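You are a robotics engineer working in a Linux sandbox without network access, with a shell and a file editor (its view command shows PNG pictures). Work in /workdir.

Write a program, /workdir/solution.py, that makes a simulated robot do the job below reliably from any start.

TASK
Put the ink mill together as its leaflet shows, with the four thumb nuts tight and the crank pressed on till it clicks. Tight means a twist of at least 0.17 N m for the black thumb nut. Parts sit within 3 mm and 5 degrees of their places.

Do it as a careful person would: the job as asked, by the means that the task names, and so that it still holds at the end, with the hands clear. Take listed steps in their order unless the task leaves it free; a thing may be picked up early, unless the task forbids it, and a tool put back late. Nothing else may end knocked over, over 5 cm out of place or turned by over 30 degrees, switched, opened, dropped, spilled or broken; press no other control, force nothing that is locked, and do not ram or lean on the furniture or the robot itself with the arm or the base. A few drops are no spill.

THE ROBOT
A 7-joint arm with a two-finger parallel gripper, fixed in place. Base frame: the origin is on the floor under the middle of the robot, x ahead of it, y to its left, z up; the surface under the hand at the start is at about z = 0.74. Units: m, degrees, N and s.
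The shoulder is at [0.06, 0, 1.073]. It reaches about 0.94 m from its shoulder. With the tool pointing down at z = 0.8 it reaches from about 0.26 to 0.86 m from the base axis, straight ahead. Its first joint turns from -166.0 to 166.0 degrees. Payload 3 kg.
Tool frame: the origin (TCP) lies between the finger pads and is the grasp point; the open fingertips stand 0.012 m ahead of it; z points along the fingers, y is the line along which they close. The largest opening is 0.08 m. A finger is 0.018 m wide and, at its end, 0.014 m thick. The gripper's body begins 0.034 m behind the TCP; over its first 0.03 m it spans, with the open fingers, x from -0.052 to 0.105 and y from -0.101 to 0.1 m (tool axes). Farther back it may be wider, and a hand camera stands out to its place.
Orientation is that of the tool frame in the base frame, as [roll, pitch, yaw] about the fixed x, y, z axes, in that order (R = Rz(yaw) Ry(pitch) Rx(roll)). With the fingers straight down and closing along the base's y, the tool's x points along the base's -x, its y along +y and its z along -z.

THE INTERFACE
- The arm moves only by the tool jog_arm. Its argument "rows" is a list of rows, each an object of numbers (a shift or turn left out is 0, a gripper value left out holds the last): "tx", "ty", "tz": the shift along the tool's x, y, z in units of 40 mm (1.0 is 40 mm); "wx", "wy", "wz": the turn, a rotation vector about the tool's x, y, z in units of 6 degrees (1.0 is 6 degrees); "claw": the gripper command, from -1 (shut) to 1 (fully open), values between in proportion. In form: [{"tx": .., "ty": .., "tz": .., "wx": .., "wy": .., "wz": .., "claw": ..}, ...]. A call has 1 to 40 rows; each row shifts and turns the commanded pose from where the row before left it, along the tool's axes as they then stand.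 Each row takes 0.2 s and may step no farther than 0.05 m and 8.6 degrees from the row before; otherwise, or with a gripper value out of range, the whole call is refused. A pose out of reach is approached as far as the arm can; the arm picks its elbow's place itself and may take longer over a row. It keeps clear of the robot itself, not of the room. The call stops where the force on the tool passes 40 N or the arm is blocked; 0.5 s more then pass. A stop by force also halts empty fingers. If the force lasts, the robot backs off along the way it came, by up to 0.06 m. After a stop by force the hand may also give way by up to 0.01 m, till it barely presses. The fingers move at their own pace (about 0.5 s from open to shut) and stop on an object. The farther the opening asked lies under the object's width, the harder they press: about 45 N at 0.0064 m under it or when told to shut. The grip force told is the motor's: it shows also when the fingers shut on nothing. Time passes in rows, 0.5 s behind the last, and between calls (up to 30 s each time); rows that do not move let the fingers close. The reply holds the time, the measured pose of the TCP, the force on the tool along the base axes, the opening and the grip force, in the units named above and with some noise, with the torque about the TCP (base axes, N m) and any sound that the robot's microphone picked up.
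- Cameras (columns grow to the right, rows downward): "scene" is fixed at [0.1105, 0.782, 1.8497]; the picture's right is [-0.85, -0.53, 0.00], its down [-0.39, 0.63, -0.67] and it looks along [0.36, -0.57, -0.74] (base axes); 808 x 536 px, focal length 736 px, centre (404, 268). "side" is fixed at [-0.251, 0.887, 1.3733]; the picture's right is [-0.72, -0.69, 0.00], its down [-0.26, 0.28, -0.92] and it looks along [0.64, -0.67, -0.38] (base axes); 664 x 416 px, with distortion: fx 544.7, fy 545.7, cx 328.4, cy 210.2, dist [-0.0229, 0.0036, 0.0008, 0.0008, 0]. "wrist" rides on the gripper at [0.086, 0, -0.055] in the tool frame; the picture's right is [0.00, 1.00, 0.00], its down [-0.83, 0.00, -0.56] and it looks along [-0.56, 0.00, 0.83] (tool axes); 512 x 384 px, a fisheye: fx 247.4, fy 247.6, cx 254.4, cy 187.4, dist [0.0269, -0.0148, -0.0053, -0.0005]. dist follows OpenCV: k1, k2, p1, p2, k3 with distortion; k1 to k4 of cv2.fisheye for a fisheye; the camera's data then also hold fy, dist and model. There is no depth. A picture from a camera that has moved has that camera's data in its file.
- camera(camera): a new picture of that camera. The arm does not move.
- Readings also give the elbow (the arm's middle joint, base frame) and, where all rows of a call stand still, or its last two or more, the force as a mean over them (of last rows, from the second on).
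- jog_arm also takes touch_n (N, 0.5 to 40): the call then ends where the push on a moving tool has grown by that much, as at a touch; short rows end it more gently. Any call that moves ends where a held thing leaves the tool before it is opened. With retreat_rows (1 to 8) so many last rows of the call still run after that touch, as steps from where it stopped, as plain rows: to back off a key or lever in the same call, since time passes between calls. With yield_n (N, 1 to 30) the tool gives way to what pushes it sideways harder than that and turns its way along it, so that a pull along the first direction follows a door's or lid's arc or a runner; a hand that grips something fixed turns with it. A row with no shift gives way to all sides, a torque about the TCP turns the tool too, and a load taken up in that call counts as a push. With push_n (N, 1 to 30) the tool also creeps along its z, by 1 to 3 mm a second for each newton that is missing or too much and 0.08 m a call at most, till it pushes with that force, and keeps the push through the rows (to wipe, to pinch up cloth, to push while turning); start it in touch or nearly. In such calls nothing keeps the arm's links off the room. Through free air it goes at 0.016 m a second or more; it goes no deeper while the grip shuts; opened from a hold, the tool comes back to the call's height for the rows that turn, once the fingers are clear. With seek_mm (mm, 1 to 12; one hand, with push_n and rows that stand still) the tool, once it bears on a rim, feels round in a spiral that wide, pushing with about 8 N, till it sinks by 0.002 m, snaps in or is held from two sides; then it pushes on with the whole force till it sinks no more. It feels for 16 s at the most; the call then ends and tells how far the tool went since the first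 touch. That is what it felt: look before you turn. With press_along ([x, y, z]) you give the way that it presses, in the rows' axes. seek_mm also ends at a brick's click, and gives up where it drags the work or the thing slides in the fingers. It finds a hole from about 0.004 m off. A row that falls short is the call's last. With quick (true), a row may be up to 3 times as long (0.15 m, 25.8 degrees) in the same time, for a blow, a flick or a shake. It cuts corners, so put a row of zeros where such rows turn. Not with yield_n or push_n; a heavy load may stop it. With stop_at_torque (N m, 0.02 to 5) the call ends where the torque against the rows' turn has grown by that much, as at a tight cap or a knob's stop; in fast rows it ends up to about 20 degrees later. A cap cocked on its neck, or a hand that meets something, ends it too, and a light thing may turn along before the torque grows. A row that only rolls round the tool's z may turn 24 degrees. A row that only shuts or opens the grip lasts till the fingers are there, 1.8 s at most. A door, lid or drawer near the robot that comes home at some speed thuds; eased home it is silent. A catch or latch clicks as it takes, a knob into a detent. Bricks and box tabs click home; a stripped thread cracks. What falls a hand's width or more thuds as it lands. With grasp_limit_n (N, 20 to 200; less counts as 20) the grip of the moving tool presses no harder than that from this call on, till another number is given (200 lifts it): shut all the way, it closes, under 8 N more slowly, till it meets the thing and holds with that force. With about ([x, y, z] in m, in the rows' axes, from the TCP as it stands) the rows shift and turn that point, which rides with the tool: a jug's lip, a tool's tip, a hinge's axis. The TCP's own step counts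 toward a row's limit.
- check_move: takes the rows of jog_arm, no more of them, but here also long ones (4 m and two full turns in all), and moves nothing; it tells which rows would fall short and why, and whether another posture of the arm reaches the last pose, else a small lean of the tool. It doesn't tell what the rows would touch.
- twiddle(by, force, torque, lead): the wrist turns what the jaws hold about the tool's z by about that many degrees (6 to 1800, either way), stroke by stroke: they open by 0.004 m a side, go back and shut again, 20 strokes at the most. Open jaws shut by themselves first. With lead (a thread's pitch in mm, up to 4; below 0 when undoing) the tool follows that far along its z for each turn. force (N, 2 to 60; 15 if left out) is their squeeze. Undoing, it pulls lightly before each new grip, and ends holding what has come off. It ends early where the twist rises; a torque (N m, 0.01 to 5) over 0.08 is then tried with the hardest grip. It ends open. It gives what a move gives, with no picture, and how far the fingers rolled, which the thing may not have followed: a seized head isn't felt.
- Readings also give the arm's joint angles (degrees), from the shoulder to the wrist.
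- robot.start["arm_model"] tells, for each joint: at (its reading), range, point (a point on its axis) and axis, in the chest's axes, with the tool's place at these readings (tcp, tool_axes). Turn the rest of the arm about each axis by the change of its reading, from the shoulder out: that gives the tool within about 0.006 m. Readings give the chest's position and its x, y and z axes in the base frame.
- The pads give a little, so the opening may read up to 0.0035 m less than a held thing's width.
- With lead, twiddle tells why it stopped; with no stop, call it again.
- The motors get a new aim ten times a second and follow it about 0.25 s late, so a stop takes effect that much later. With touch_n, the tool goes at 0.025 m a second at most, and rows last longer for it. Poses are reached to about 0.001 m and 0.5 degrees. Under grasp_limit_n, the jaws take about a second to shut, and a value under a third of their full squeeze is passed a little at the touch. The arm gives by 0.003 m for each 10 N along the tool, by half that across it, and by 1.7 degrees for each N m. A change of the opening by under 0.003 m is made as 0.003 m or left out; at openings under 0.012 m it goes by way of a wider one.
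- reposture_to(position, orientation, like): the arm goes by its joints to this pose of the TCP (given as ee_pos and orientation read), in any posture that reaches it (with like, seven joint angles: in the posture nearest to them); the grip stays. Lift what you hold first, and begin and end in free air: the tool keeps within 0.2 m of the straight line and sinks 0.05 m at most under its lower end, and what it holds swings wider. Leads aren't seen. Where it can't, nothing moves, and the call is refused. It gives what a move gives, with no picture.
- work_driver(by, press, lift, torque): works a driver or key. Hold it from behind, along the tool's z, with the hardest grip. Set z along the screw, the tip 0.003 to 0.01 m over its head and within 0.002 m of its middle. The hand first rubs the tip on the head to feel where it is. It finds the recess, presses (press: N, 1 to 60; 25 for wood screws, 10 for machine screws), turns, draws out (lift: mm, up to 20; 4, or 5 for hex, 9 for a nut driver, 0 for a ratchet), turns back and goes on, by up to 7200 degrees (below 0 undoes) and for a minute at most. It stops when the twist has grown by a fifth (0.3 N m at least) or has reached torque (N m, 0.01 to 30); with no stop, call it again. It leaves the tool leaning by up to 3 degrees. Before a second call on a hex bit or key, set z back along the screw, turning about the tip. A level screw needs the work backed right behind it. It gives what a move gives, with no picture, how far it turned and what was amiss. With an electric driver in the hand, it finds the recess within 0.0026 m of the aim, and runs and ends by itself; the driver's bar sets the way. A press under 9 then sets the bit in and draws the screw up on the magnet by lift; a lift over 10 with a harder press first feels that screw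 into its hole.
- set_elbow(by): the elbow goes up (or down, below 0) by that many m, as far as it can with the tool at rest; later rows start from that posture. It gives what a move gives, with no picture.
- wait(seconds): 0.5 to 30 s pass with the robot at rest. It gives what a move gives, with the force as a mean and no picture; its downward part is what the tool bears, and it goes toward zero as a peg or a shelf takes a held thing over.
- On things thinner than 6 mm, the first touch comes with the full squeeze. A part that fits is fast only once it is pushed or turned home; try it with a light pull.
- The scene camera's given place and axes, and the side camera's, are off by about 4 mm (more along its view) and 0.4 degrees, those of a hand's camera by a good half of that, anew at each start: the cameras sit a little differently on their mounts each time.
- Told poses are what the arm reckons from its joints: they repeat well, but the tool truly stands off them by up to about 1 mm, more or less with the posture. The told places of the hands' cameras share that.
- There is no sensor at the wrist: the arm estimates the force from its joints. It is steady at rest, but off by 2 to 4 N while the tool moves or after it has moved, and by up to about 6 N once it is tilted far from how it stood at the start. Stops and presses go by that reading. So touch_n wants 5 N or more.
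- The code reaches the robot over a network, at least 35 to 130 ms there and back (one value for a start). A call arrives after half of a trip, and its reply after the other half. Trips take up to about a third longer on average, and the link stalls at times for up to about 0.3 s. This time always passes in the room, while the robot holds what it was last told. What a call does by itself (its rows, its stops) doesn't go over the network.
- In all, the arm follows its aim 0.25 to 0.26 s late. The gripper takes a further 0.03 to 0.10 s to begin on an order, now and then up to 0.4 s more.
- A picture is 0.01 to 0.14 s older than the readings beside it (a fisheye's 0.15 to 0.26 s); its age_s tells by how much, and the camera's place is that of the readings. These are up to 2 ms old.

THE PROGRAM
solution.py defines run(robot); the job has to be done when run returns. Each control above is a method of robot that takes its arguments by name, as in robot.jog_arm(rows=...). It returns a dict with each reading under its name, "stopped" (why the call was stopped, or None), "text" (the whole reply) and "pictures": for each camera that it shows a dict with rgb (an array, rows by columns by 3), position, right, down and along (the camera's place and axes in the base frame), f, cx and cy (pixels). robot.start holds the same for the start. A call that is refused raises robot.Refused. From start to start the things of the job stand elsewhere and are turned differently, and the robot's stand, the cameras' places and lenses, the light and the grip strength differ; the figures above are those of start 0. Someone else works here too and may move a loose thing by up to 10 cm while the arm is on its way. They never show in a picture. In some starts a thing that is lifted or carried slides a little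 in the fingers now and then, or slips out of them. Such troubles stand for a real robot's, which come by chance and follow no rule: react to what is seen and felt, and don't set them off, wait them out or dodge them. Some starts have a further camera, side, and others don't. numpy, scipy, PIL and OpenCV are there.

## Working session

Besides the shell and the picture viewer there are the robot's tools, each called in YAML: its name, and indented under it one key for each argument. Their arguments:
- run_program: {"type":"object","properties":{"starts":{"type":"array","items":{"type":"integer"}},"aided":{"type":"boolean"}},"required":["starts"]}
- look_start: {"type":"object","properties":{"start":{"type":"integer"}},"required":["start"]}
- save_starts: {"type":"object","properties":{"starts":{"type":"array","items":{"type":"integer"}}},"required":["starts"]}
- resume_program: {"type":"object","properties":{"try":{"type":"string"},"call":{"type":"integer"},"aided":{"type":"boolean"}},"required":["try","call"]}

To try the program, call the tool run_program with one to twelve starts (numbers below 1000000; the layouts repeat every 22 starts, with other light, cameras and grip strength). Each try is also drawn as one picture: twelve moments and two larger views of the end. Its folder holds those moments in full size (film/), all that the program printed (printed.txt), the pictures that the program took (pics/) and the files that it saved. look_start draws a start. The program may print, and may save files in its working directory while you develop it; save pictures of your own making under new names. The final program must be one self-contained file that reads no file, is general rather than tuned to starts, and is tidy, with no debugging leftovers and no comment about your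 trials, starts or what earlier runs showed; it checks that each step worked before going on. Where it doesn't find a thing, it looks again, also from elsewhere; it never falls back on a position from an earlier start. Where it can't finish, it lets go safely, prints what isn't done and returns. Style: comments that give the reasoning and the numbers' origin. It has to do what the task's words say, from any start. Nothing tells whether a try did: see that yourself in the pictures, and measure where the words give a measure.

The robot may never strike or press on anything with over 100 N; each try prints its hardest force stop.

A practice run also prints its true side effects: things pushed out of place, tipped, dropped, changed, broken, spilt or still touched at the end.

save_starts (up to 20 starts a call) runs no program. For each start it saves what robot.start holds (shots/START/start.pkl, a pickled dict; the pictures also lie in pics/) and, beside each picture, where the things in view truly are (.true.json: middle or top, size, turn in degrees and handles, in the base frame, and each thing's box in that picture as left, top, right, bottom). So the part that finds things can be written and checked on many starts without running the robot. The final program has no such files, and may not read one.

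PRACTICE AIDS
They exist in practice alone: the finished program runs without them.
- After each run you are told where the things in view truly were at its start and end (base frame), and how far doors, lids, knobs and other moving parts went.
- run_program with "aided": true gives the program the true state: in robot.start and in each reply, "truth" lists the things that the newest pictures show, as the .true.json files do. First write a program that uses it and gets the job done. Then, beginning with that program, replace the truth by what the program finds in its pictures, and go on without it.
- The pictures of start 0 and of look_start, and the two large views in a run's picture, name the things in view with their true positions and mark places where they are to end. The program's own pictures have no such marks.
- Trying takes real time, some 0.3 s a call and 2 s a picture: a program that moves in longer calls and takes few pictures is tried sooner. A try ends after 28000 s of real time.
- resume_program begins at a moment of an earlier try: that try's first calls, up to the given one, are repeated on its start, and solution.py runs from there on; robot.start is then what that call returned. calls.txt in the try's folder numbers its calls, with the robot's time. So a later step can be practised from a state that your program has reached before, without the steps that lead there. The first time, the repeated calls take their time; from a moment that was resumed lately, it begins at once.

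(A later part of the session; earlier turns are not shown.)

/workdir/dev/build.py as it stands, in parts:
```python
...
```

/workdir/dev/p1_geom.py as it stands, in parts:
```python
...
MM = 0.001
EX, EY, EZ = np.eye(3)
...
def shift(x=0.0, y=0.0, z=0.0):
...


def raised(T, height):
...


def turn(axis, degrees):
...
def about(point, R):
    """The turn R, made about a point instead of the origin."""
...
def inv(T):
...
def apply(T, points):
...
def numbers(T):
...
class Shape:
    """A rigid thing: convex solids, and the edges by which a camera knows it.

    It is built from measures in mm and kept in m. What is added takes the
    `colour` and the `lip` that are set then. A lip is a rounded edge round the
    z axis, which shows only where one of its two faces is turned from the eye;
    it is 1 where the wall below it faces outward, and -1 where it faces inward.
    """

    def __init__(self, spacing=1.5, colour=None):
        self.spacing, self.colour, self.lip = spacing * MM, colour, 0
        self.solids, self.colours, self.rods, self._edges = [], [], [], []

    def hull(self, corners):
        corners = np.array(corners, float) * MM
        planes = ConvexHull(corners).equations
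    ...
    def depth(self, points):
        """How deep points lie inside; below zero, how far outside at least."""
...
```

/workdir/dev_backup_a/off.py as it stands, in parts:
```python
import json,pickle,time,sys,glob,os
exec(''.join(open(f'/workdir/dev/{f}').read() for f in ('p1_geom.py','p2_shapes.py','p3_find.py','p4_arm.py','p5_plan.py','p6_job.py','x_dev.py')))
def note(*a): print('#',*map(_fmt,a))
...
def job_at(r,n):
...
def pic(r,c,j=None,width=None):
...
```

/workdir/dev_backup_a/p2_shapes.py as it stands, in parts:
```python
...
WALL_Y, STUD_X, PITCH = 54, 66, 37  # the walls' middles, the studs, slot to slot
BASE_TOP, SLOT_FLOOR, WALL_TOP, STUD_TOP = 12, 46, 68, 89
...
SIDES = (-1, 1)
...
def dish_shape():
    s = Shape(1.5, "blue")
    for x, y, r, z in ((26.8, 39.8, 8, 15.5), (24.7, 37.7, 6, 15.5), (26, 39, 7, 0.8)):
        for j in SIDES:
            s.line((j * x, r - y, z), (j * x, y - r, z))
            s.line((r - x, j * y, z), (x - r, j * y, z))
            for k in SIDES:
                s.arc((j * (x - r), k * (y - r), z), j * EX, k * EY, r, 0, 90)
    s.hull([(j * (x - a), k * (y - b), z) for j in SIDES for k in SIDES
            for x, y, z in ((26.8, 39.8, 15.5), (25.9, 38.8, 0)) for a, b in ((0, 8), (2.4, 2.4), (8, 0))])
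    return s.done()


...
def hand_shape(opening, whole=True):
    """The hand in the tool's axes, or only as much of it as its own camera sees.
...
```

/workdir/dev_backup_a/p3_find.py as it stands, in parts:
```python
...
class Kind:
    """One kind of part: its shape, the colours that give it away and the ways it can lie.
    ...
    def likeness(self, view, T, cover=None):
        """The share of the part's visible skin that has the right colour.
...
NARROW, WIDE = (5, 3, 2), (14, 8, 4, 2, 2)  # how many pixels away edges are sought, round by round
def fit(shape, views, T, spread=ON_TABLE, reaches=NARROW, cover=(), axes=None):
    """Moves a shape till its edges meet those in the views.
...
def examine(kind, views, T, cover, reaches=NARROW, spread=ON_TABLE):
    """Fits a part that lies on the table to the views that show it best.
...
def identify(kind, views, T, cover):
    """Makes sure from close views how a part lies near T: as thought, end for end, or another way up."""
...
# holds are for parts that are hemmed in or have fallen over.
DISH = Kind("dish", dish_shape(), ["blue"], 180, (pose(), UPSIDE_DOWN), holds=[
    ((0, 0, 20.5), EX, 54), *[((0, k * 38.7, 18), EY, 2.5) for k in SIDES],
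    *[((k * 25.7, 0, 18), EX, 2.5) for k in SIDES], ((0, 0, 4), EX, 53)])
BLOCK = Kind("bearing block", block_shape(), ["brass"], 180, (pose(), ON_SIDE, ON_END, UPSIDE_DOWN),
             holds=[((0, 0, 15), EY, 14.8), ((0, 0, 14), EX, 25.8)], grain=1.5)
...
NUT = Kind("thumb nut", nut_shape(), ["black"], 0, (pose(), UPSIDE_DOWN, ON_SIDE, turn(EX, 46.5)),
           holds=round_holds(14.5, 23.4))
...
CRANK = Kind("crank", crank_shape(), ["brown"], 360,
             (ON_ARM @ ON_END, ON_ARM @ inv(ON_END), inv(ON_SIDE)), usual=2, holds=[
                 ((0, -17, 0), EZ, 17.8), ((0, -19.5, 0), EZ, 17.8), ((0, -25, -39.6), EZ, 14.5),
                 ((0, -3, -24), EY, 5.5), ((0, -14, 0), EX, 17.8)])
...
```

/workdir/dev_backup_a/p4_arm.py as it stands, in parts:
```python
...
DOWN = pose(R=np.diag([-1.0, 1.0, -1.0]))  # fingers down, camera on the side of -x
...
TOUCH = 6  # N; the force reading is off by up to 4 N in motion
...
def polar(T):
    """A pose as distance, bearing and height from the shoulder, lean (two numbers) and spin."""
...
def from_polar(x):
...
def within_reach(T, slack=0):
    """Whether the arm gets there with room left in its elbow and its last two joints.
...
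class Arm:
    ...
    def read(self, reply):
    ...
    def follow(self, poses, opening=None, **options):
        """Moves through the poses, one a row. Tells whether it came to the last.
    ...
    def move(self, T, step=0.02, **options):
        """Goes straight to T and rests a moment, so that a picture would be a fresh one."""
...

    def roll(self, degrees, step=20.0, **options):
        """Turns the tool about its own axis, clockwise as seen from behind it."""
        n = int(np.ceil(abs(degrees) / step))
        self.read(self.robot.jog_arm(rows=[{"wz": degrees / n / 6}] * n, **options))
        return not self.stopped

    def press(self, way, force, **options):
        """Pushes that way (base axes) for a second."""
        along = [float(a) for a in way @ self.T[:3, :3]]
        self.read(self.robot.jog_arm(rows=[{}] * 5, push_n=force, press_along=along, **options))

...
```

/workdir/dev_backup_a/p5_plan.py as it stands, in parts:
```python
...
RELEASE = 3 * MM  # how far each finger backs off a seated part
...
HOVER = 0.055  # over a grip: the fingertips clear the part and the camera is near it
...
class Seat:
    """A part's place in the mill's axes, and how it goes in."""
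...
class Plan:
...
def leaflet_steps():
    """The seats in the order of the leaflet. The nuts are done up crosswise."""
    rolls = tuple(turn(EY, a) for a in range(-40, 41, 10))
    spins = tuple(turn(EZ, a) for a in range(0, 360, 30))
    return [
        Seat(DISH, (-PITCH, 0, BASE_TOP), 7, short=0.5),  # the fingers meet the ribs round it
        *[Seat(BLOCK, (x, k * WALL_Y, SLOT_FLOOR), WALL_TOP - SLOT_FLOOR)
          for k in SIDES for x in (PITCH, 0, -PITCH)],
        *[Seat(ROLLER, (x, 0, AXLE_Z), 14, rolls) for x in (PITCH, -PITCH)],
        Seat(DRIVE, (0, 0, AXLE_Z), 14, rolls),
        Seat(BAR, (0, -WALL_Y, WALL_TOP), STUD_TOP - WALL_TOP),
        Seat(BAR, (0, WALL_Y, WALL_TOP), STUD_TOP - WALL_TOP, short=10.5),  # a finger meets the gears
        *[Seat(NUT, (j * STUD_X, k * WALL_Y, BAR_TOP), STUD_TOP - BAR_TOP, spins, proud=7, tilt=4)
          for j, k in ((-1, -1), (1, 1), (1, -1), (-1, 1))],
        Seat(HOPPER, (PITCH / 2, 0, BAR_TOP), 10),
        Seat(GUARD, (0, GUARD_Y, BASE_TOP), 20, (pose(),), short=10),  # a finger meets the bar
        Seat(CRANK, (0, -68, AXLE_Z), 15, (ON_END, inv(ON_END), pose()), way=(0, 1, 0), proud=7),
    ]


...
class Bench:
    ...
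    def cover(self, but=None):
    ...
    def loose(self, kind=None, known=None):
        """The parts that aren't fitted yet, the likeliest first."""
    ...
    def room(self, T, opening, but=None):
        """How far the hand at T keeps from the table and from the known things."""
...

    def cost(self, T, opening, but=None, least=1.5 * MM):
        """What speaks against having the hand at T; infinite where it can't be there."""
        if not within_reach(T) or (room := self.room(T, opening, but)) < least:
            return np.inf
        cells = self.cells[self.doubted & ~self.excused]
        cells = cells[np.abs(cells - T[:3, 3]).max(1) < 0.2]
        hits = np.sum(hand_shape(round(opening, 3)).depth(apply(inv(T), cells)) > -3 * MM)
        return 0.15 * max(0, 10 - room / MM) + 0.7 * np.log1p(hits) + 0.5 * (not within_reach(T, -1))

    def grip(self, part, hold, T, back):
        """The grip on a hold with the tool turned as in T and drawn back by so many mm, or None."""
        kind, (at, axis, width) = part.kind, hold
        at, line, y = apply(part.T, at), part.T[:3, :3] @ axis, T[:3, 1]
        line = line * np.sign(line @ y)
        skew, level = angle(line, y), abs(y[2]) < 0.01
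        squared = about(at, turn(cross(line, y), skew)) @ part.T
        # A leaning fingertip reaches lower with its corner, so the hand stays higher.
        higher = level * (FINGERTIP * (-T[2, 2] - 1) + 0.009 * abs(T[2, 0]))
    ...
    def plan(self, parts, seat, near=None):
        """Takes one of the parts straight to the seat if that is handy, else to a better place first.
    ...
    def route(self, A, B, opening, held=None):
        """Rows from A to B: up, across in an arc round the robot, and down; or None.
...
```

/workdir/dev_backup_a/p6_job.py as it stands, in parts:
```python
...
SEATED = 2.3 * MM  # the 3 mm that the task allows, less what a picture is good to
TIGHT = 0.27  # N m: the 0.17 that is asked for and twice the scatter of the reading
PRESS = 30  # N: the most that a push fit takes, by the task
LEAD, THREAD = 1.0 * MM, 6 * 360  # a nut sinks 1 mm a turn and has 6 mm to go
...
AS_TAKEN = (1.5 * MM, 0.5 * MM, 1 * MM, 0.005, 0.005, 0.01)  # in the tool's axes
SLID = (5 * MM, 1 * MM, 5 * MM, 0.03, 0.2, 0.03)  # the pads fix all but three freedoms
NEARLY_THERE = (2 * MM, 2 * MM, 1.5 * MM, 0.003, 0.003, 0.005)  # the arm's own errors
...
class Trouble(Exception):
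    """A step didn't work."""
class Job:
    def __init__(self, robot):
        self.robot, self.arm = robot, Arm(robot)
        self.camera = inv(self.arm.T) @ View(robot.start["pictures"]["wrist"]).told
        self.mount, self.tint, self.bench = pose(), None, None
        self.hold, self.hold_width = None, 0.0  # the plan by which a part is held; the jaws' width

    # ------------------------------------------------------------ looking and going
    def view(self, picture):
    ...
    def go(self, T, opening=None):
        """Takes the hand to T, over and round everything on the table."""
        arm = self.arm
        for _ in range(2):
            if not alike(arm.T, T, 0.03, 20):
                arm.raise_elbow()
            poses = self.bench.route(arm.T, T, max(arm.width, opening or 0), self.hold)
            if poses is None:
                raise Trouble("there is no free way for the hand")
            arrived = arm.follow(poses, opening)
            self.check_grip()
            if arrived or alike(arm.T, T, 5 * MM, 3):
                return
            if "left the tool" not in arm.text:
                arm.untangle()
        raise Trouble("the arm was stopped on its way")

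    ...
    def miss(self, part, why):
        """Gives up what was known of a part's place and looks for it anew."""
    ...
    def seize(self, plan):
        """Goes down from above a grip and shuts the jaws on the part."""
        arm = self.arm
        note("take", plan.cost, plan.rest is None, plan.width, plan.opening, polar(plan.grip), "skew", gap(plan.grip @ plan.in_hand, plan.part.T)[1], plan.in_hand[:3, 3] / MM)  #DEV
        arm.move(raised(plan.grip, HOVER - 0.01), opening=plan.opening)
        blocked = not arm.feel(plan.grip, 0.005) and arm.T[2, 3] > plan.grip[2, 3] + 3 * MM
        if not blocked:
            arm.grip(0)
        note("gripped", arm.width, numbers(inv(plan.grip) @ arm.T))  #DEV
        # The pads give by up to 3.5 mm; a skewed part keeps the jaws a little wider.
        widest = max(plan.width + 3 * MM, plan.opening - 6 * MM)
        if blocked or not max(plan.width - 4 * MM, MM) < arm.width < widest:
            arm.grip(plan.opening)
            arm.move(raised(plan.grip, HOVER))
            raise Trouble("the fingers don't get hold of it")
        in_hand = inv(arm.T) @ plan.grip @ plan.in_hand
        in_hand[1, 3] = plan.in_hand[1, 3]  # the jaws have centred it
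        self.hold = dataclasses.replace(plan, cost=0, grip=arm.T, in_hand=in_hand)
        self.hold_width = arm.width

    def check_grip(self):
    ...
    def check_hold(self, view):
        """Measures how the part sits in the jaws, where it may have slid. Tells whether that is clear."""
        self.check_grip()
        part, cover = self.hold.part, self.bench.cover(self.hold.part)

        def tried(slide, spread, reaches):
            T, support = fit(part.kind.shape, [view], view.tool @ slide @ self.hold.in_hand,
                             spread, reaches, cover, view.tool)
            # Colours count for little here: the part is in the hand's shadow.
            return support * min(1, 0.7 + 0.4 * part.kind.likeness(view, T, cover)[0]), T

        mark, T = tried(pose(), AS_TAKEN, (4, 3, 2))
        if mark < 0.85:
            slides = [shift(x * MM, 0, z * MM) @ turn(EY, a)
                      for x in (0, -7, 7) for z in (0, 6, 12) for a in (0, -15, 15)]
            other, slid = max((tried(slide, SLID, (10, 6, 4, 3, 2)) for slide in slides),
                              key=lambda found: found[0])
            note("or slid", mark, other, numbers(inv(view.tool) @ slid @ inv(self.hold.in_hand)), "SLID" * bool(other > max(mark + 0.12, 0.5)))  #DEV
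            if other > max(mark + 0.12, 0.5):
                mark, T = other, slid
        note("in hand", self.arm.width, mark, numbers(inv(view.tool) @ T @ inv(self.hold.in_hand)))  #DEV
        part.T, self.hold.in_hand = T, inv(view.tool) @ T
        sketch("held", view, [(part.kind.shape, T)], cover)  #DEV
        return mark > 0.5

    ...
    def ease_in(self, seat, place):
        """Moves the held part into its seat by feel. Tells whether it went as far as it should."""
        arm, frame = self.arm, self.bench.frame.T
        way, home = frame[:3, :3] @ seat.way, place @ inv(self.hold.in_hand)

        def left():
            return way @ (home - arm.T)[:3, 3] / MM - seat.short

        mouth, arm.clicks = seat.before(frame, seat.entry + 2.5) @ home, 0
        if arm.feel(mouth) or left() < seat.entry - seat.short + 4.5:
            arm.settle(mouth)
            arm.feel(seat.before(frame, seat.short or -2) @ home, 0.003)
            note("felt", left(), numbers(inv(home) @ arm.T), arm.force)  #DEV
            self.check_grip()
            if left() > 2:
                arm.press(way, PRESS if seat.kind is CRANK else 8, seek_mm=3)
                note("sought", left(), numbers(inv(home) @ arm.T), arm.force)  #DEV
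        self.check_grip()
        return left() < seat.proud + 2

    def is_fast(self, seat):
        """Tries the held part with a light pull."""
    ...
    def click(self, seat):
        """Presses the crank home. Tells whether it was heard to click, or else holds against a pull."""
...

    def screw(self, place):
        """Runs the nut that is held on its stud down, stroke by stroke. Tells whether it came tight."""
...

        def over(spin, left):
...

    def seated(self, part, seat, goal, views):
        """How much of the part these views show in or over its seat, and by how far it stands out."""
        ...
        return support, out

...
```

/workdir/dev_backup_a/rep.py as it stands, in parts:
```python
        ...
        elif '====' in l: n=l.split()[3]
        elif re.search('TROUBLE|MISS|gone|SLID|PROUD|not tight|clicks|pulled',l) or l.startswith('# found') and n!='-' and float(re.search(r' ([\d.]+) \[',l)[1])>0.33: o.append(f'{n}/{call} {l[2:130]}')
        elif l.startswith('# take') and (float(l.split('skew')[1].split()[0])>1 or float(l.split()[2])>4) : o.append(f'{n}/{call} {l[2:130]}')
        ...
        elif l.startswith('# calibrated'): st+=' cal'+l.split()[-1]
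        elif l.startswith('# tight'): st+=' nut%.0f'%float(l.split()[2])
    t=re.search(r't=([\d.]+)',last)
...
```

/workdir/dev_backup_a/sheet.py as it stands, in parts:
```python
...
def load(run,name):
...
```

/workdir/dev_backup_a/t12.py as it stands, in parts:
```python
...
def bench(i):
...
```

```bash
cd /workdir/dev; cat > ed.py <<'E'
def sub(f,a,b,n=1):
    s=open(f).read(); assert s.count(a)>=1,(f,a); assert n==0 or s.count(a)==1,('ambiguous',f,a); open(f,'w').write(s.replace(a,b))
def between(f,a,b,new):
    s=open(f).read(); i=s.index(a); j=s.index(b,i); open(f,'w').write(s[:i]+new+s[j:])
E
python - <<'E'
from ed import *
sub('p2_shapes.py','''    for x, y, r, z in ((26.8, 39.8, 8, 15.5), (24.7, 37.7, 6, 15.5), (26, 39, 7, 0.8)):
''','''    for s.lip, x, y, r, z in ((1, 26.9, 39.5, 8.6, 15.2), (-1, 24.3, 36.9, 5.8, 14.8),
                              (-1, 26.5, 39, 7.9, 1.8)):
''')
sub('p2_shapes.py','''            for x, y, z in ((26.8, 39.8, 15.5), (25.9, 38.8, 0)) for a, b in ((0, 8), (2.4, 2.4), (8, 0))])
''','''            for x, y, z in ((26.9, 39.5, 14.8), (26.2, 38.7, 0))
            for a, b in ((0, 8), (2.4, 2.4), (8, 0))])
''')
sub('p1_geom.py','''which shows only where one of its two faces is turned from the eye;
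    it is 1 where the wall below it faces outward, and -1 where it faces inward.
''','''which shows only where one of its two faces is turned from the eye:
    1 if they face up and outward, -1 if up and inward, or down and outward.
''')
between('p3_find.py','DISH = Kind(','BLOCK = Kind(','''DISH = Kind("dish", dish_shape(), ["blue"], 180, holds=[
    ((0, 0, 20.5), EX, 54), *[((0, k * 38.3, 18), EY, 2.5) for k in SIDES],
    *[((k * 25.6, 0, 18), EX, 2.5) for k in SIDES]])
''')
# planning
between('p5_plan.py','    def cost(self, T','    def grip(self, part','''    def hits(self, T, opening):
        """How many of the cells that may hold something unknown lie in the hand at T."""
        cells = self.cells[self.doubted & ~self.excused]
        cells = cells[np.abs(cells - T[:3, 3]).max(1) < 0.2]
        return np.sum(hand_shape(round(opening, 3)).depth(apply(inv(T), cells)) > -3 * MM)

    def cost(self, T, opening, but=None, least=1.5 * MM):
        """What speaks against having the hand at T; infinite where it can't be there.

        A few doubtful cells may be shadows, but 15 of them are worth a detour,
        and fewer once a grip on this part has failed.
        """
        if not within_reach(T) or (room := self.room(T, opening, but)) < least:
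            return np.inf
        hits = self.hits(T, opening) * (1 + len(but.failed if but else ()))
        return (0.15 * max(0, 10 - room / MM) + 0.25 * min(hits, 40) + 0.5 * np.log1p(hits)
                + 0.5 * (not within_reach(T, -1)))

''')
sub('p5_plan.py','''        Seat(DISH, (-PITCH, 0, BASE_TOP), 7, short=0.5),  # the fingers meet the ribs round it
''','''        # Lower down a wall hides the dish from the camera; the fingers meet the ribs round it.
        Seat(DISH, (-PITCH, 0, BASE_TOP), 22, short=0.5),
''')
# arm
between('p4_arm.py','    def roll(self','    def press(','''    def roll(self, degrees, step=20.0):
        """Turns the tool about its own axis, clockwise as seen from behind it."""
        n = max(1, int(np.ceil(abs(degrees) / step)))
        self.read(self.robot.jog_arm(rows=[{"wz": float(degrees) / n / 6}] * n))

''')
# job
sub('p6_job.py','''TIGHT = 0.27  # N m: the 0.17 that is asked for and twice the scatter of the reading
''','''TIGHT = 0.17  # N m, by the task
''')
sub('p6_job.py','''SLID = (5 * MM, 1 * MM, 5 * MM, 0.03, 0.2, 0.03)''','''SLID = (5 * MM, 0.5 * MM, 5 * MM, 0.015, 0.2, 0.02)''')
sub('p6_job.py','''            poses = self.bench.route(arm.T, T, max(arm.width, opening or 0), self.hold)
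            if poses is None:
                raise Trouble("there is no free way for the hand")
            arrived = arm.follow(poses, opening)
''','''            width = max(arm.width, opening or 0)
            if (poses := self.bench.route(arm.T, T, width, self.hold)) is None:
                raise Trouble("there is no free way for the hand")
            wary = {"touch_n": 2 * TOUCH} if self.bench.hits(T, width) > 5 else {}
            arrived = arm.follow(poses, opening, **wary)
''')
sub('p6_job.py','''        self.hold, self.hold_width = None, 0.0  # the plan by which a part is held; the jaws' width
''','''        self.hold = None  # the plan by which a part is held
        self.hold_width, self.as_taken = 0.0, None  # the jaws' width and the part's pose in them at first
''')
sub('p6_job.py','''        self.hold_width = arm.width
''','''        self.hold_width, self.as_taken = arm.width, in_hand
''')
between('p6_job.py','        def tried(slide','        note("in hand"','''        def tried(in_hand, spread, reaches):
            T, support = fit(part.kind.shape, [view], view.tool @ in_hand,
                             spread, reaches, cover, view.tool)
            # Colours count for little here: the part is in the hand's shadow.
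            support *= min(1, 0.7 + 0.4 * part.kind.likeness(view, T, cover)[0])
            # A fit that lies in one of the pads has caught a reflection.
            aside = abs((inv(view.tool) @ T - self.as_taken)[1, 3])
            return support - 0.1 * max(0, aside / MM - 1.5), T

        mark, T = tried(self.hold.in_hand, AS_TAKEN, (4, 3, 2))
        if mark < 0.85:
            slides = [shift(x * MM, 0, z * MM) @ turn(EY, a) @ self.as_taken
                      for x in (0, -7, 7) for z in (0, 6, 12) for a in (0, -15, 15)]
            other, slid = max((tried(slide, SLID, (10, 6, 4, 3, 2))
                               for slide in (self.hold.in_hand, *slides)), key=lambda found: found[0])
            note("or slid", mark, other, numbers(inv(view.tool) @ slid @ inv(self.hold.in_hand)), "SLID" * bool(other > max(mark + 0.12, 0.5)))  #DEV
            if other > max(mark + 0.12, 0.5):
                mark, T = other, slid
''')
sub('p6_job.py','''            if left() > 2:
''','''            if left() > max(2, seat.proud + 1):
''')
sub('p6_job.py','''        for _ in range(2):
            if not self.arm.clicks:
                self.arm.press(self.bench.frame.T[:3, :3] @ seat.way, PRESS, seek_mm=2)
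''','''        for reach in (3, 2, 2):
            if not self.arm.clicks:
                self.arm.press(self.bench.frame.T[:3, :3] @ seat.way, PRESS, seek_mm=reach)
''')
between('p6_job.py','    def screw(self','    def seated(','''    def screw(self, seat, place):
        """Runs the nut that is held on its stud down, stroke by stroke. Tells whether it holds."""
        arm, nut, opening = self.arm, self.hold.part, self.hold.width + 2 * RELEASE

        def over(spin, left):
            """The tool over the nut's hold while the nut has so many degrees left to go."""
            T = raised(place, NUT.holds[0][0][2] + (max(left, 0) / 360 + 0.5) * LEAD)
            return from_polar((*polar(T @ DOWN)[:3], 0, 0, spin))

        def free(spin):
            return self.bench.room(over(spin, 0), opening, nut) > 1.5 * MM

        def regrip(width):
            """Goes back for a new stroke, and follows the thread to half a stroke ahead of the nut."""
            arm.grip(opening)
            arm.roll(polar(arm.T)[5] - first)
            arm.move(over(first, left - (first - last) / 2), 0.005)
            arm.grip(width)
            if arm.width < self.hold_width - 1.5 * MM:
                self.miss(nut, "it fell off its stud")

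        def mean_twist(width):
            """Each move leaves the reading off by some 0.1 N m, so it is taken after many short ones."""
            regrip(width)
            twists = []
            for _ in range(20):
                arm.roll(min(5, (first - last) / 20))
                twists.append(arm.twist)
            note("twists", width, np.mean(twists[4:]), np.array(twists).round(2))  #DEV
            return np.mean(twists[4:])

        first = max(itertools.takewhile(free, range(0, 171, 10)), default=30)
        last = min(itertools.takewhile(free, range(0, -91, -10)), default=-30)
        # The thread is started before the nut is let go. It may sit off the tool's axis till then.
        stroke = np.arange(7, max(polar(arm.T)[5] - last, 10), 7)
        arm.follow([about(place[:3, 3], turn(EZ, -a)) @ arm.T for a in stroke])
        left = THREAD - stroke[-1]
        while left > 0:
            regrip(self.hold_width - 2 * MM)  # about 20 N
            arm.roll(min(first - last, left), 20 if left > 0.15 * THREAD else 8)
            left -= first - last
        # With the hardest grip the pads slip well over the twist that is asked for, and before the
        # thread strips. The same stroke with open jaws tells what the reading is without a load.
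        for _ in range(8):
            idle = mean_twist(opening)
            if mean_twist(0) - idle > TIGHT:
                return True
        print("A thumb nut may not be tight.")
        return self.is_fast(seat)

    def fasten(self, seat, place):
        if seat.kind is NUT:
            return self.screw(seat, place)
        return seat.kind is not CRANK or self.click(seat)

''')
E
cat > t.py <<'E'
exec(open('off.py').read())
r='015_start33'; j=job_at(r,0); p=j.bench.loose(DISH)[0]; cov=j.bench.cover(p)
v=pic(r,22,j); p.T,m=examine(DISH,[v],p.T,cov,WIDE); print(m)
j.check_grip=lambda:None
for c in (27,31,33,35,37):
    v=pic(r,c,j)
    if c==27:
        H=inv(raised(v.tool,0.7604-v.tool[2,3]))@p.T; H[1,3]=0; j.hold=Plan(p,0,None,0.054,0.068,H); j.as_taken=H
    j.check_hold(v)
print(identify(DISH,[pic(r,42,j),pic(r,44,j)],p.T,cov)[1])
j=job_at('015_start28',15); b=j.bench; t=time.time(); pl=b.plan(b.loose(NUT),leaflet_steps()[15]); print(pl.cost,pl.rest is None,polar(pl.grip),b.hits(pl.grip,pl.opening),b.hits(raised(pl.grip,HOVER),pl.opening),time.time()-t)
E
python t.py
```

```text
0.8045269992485536
# or slid 0.837 0.909 [-1.5 -0.6 1.5 | 0.4 -0.1 0.4] 
# in hand 0.0532 0.837 [-1.3 -0.4 1.2 | -0.1 0.0 -0.1]
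# or slid 0.142 0.86 [0.9 0.3 5.9 | 0.3 -1.8 0.9] SLID
# in hand 0.0529 0.86 [0.9 0.3 5.9 | 0.3 -1.8 0.9]
# or slid 0.52 0.701 [-0.3 -0.3 -1.1 | 0.0 2.0 -0.8] SLID
# in hand 0.0529 0.701 [-0.3 -0.3 -1.1 | 0.0 2.0 -0.8]
# or slid 0.675 0.682 [0.1 0.0 -0.1 | 0.0 0.1 -0.1] 
# in hand 0.0529 0.675 [0.1 -0.0 -0.1 | 0.0 0.0 0.0]
# or slid 0.8 0.86 [-1.2 -0.0 1.9 | -0.0 1.2 -0.2] 
# in hand 0.0529 0.8 [-0.8 -0.1 1.1 | 0.0 -0.2 -0.1]
# identify ((0.0369 0.807) (0.0489 0.807) (0.686 0))
0.6860945077761379
7.243153785656595 False [  0.66  31.61   0.76  17.03 -10.48  58.39] 3 0 4.181546449661255
```

```bash
cd /workdir/dev; python build.py; sed -i "s/|not tight|clicks/|clicks/; s/elif l.startswith('# tight'): st+=' nut%.0f'%float(l.split()\[2\])/elif l.startswith('# twists'):\n            w,m=map(float,l.split()[2:4])\n            if w>0: idle=m\n            else: st+=' %s:%.2f'%(n,m-idle)/" rep.py; grep -n twists rep.py
```

```text
19:        elif l.startswith('# twists'):
```

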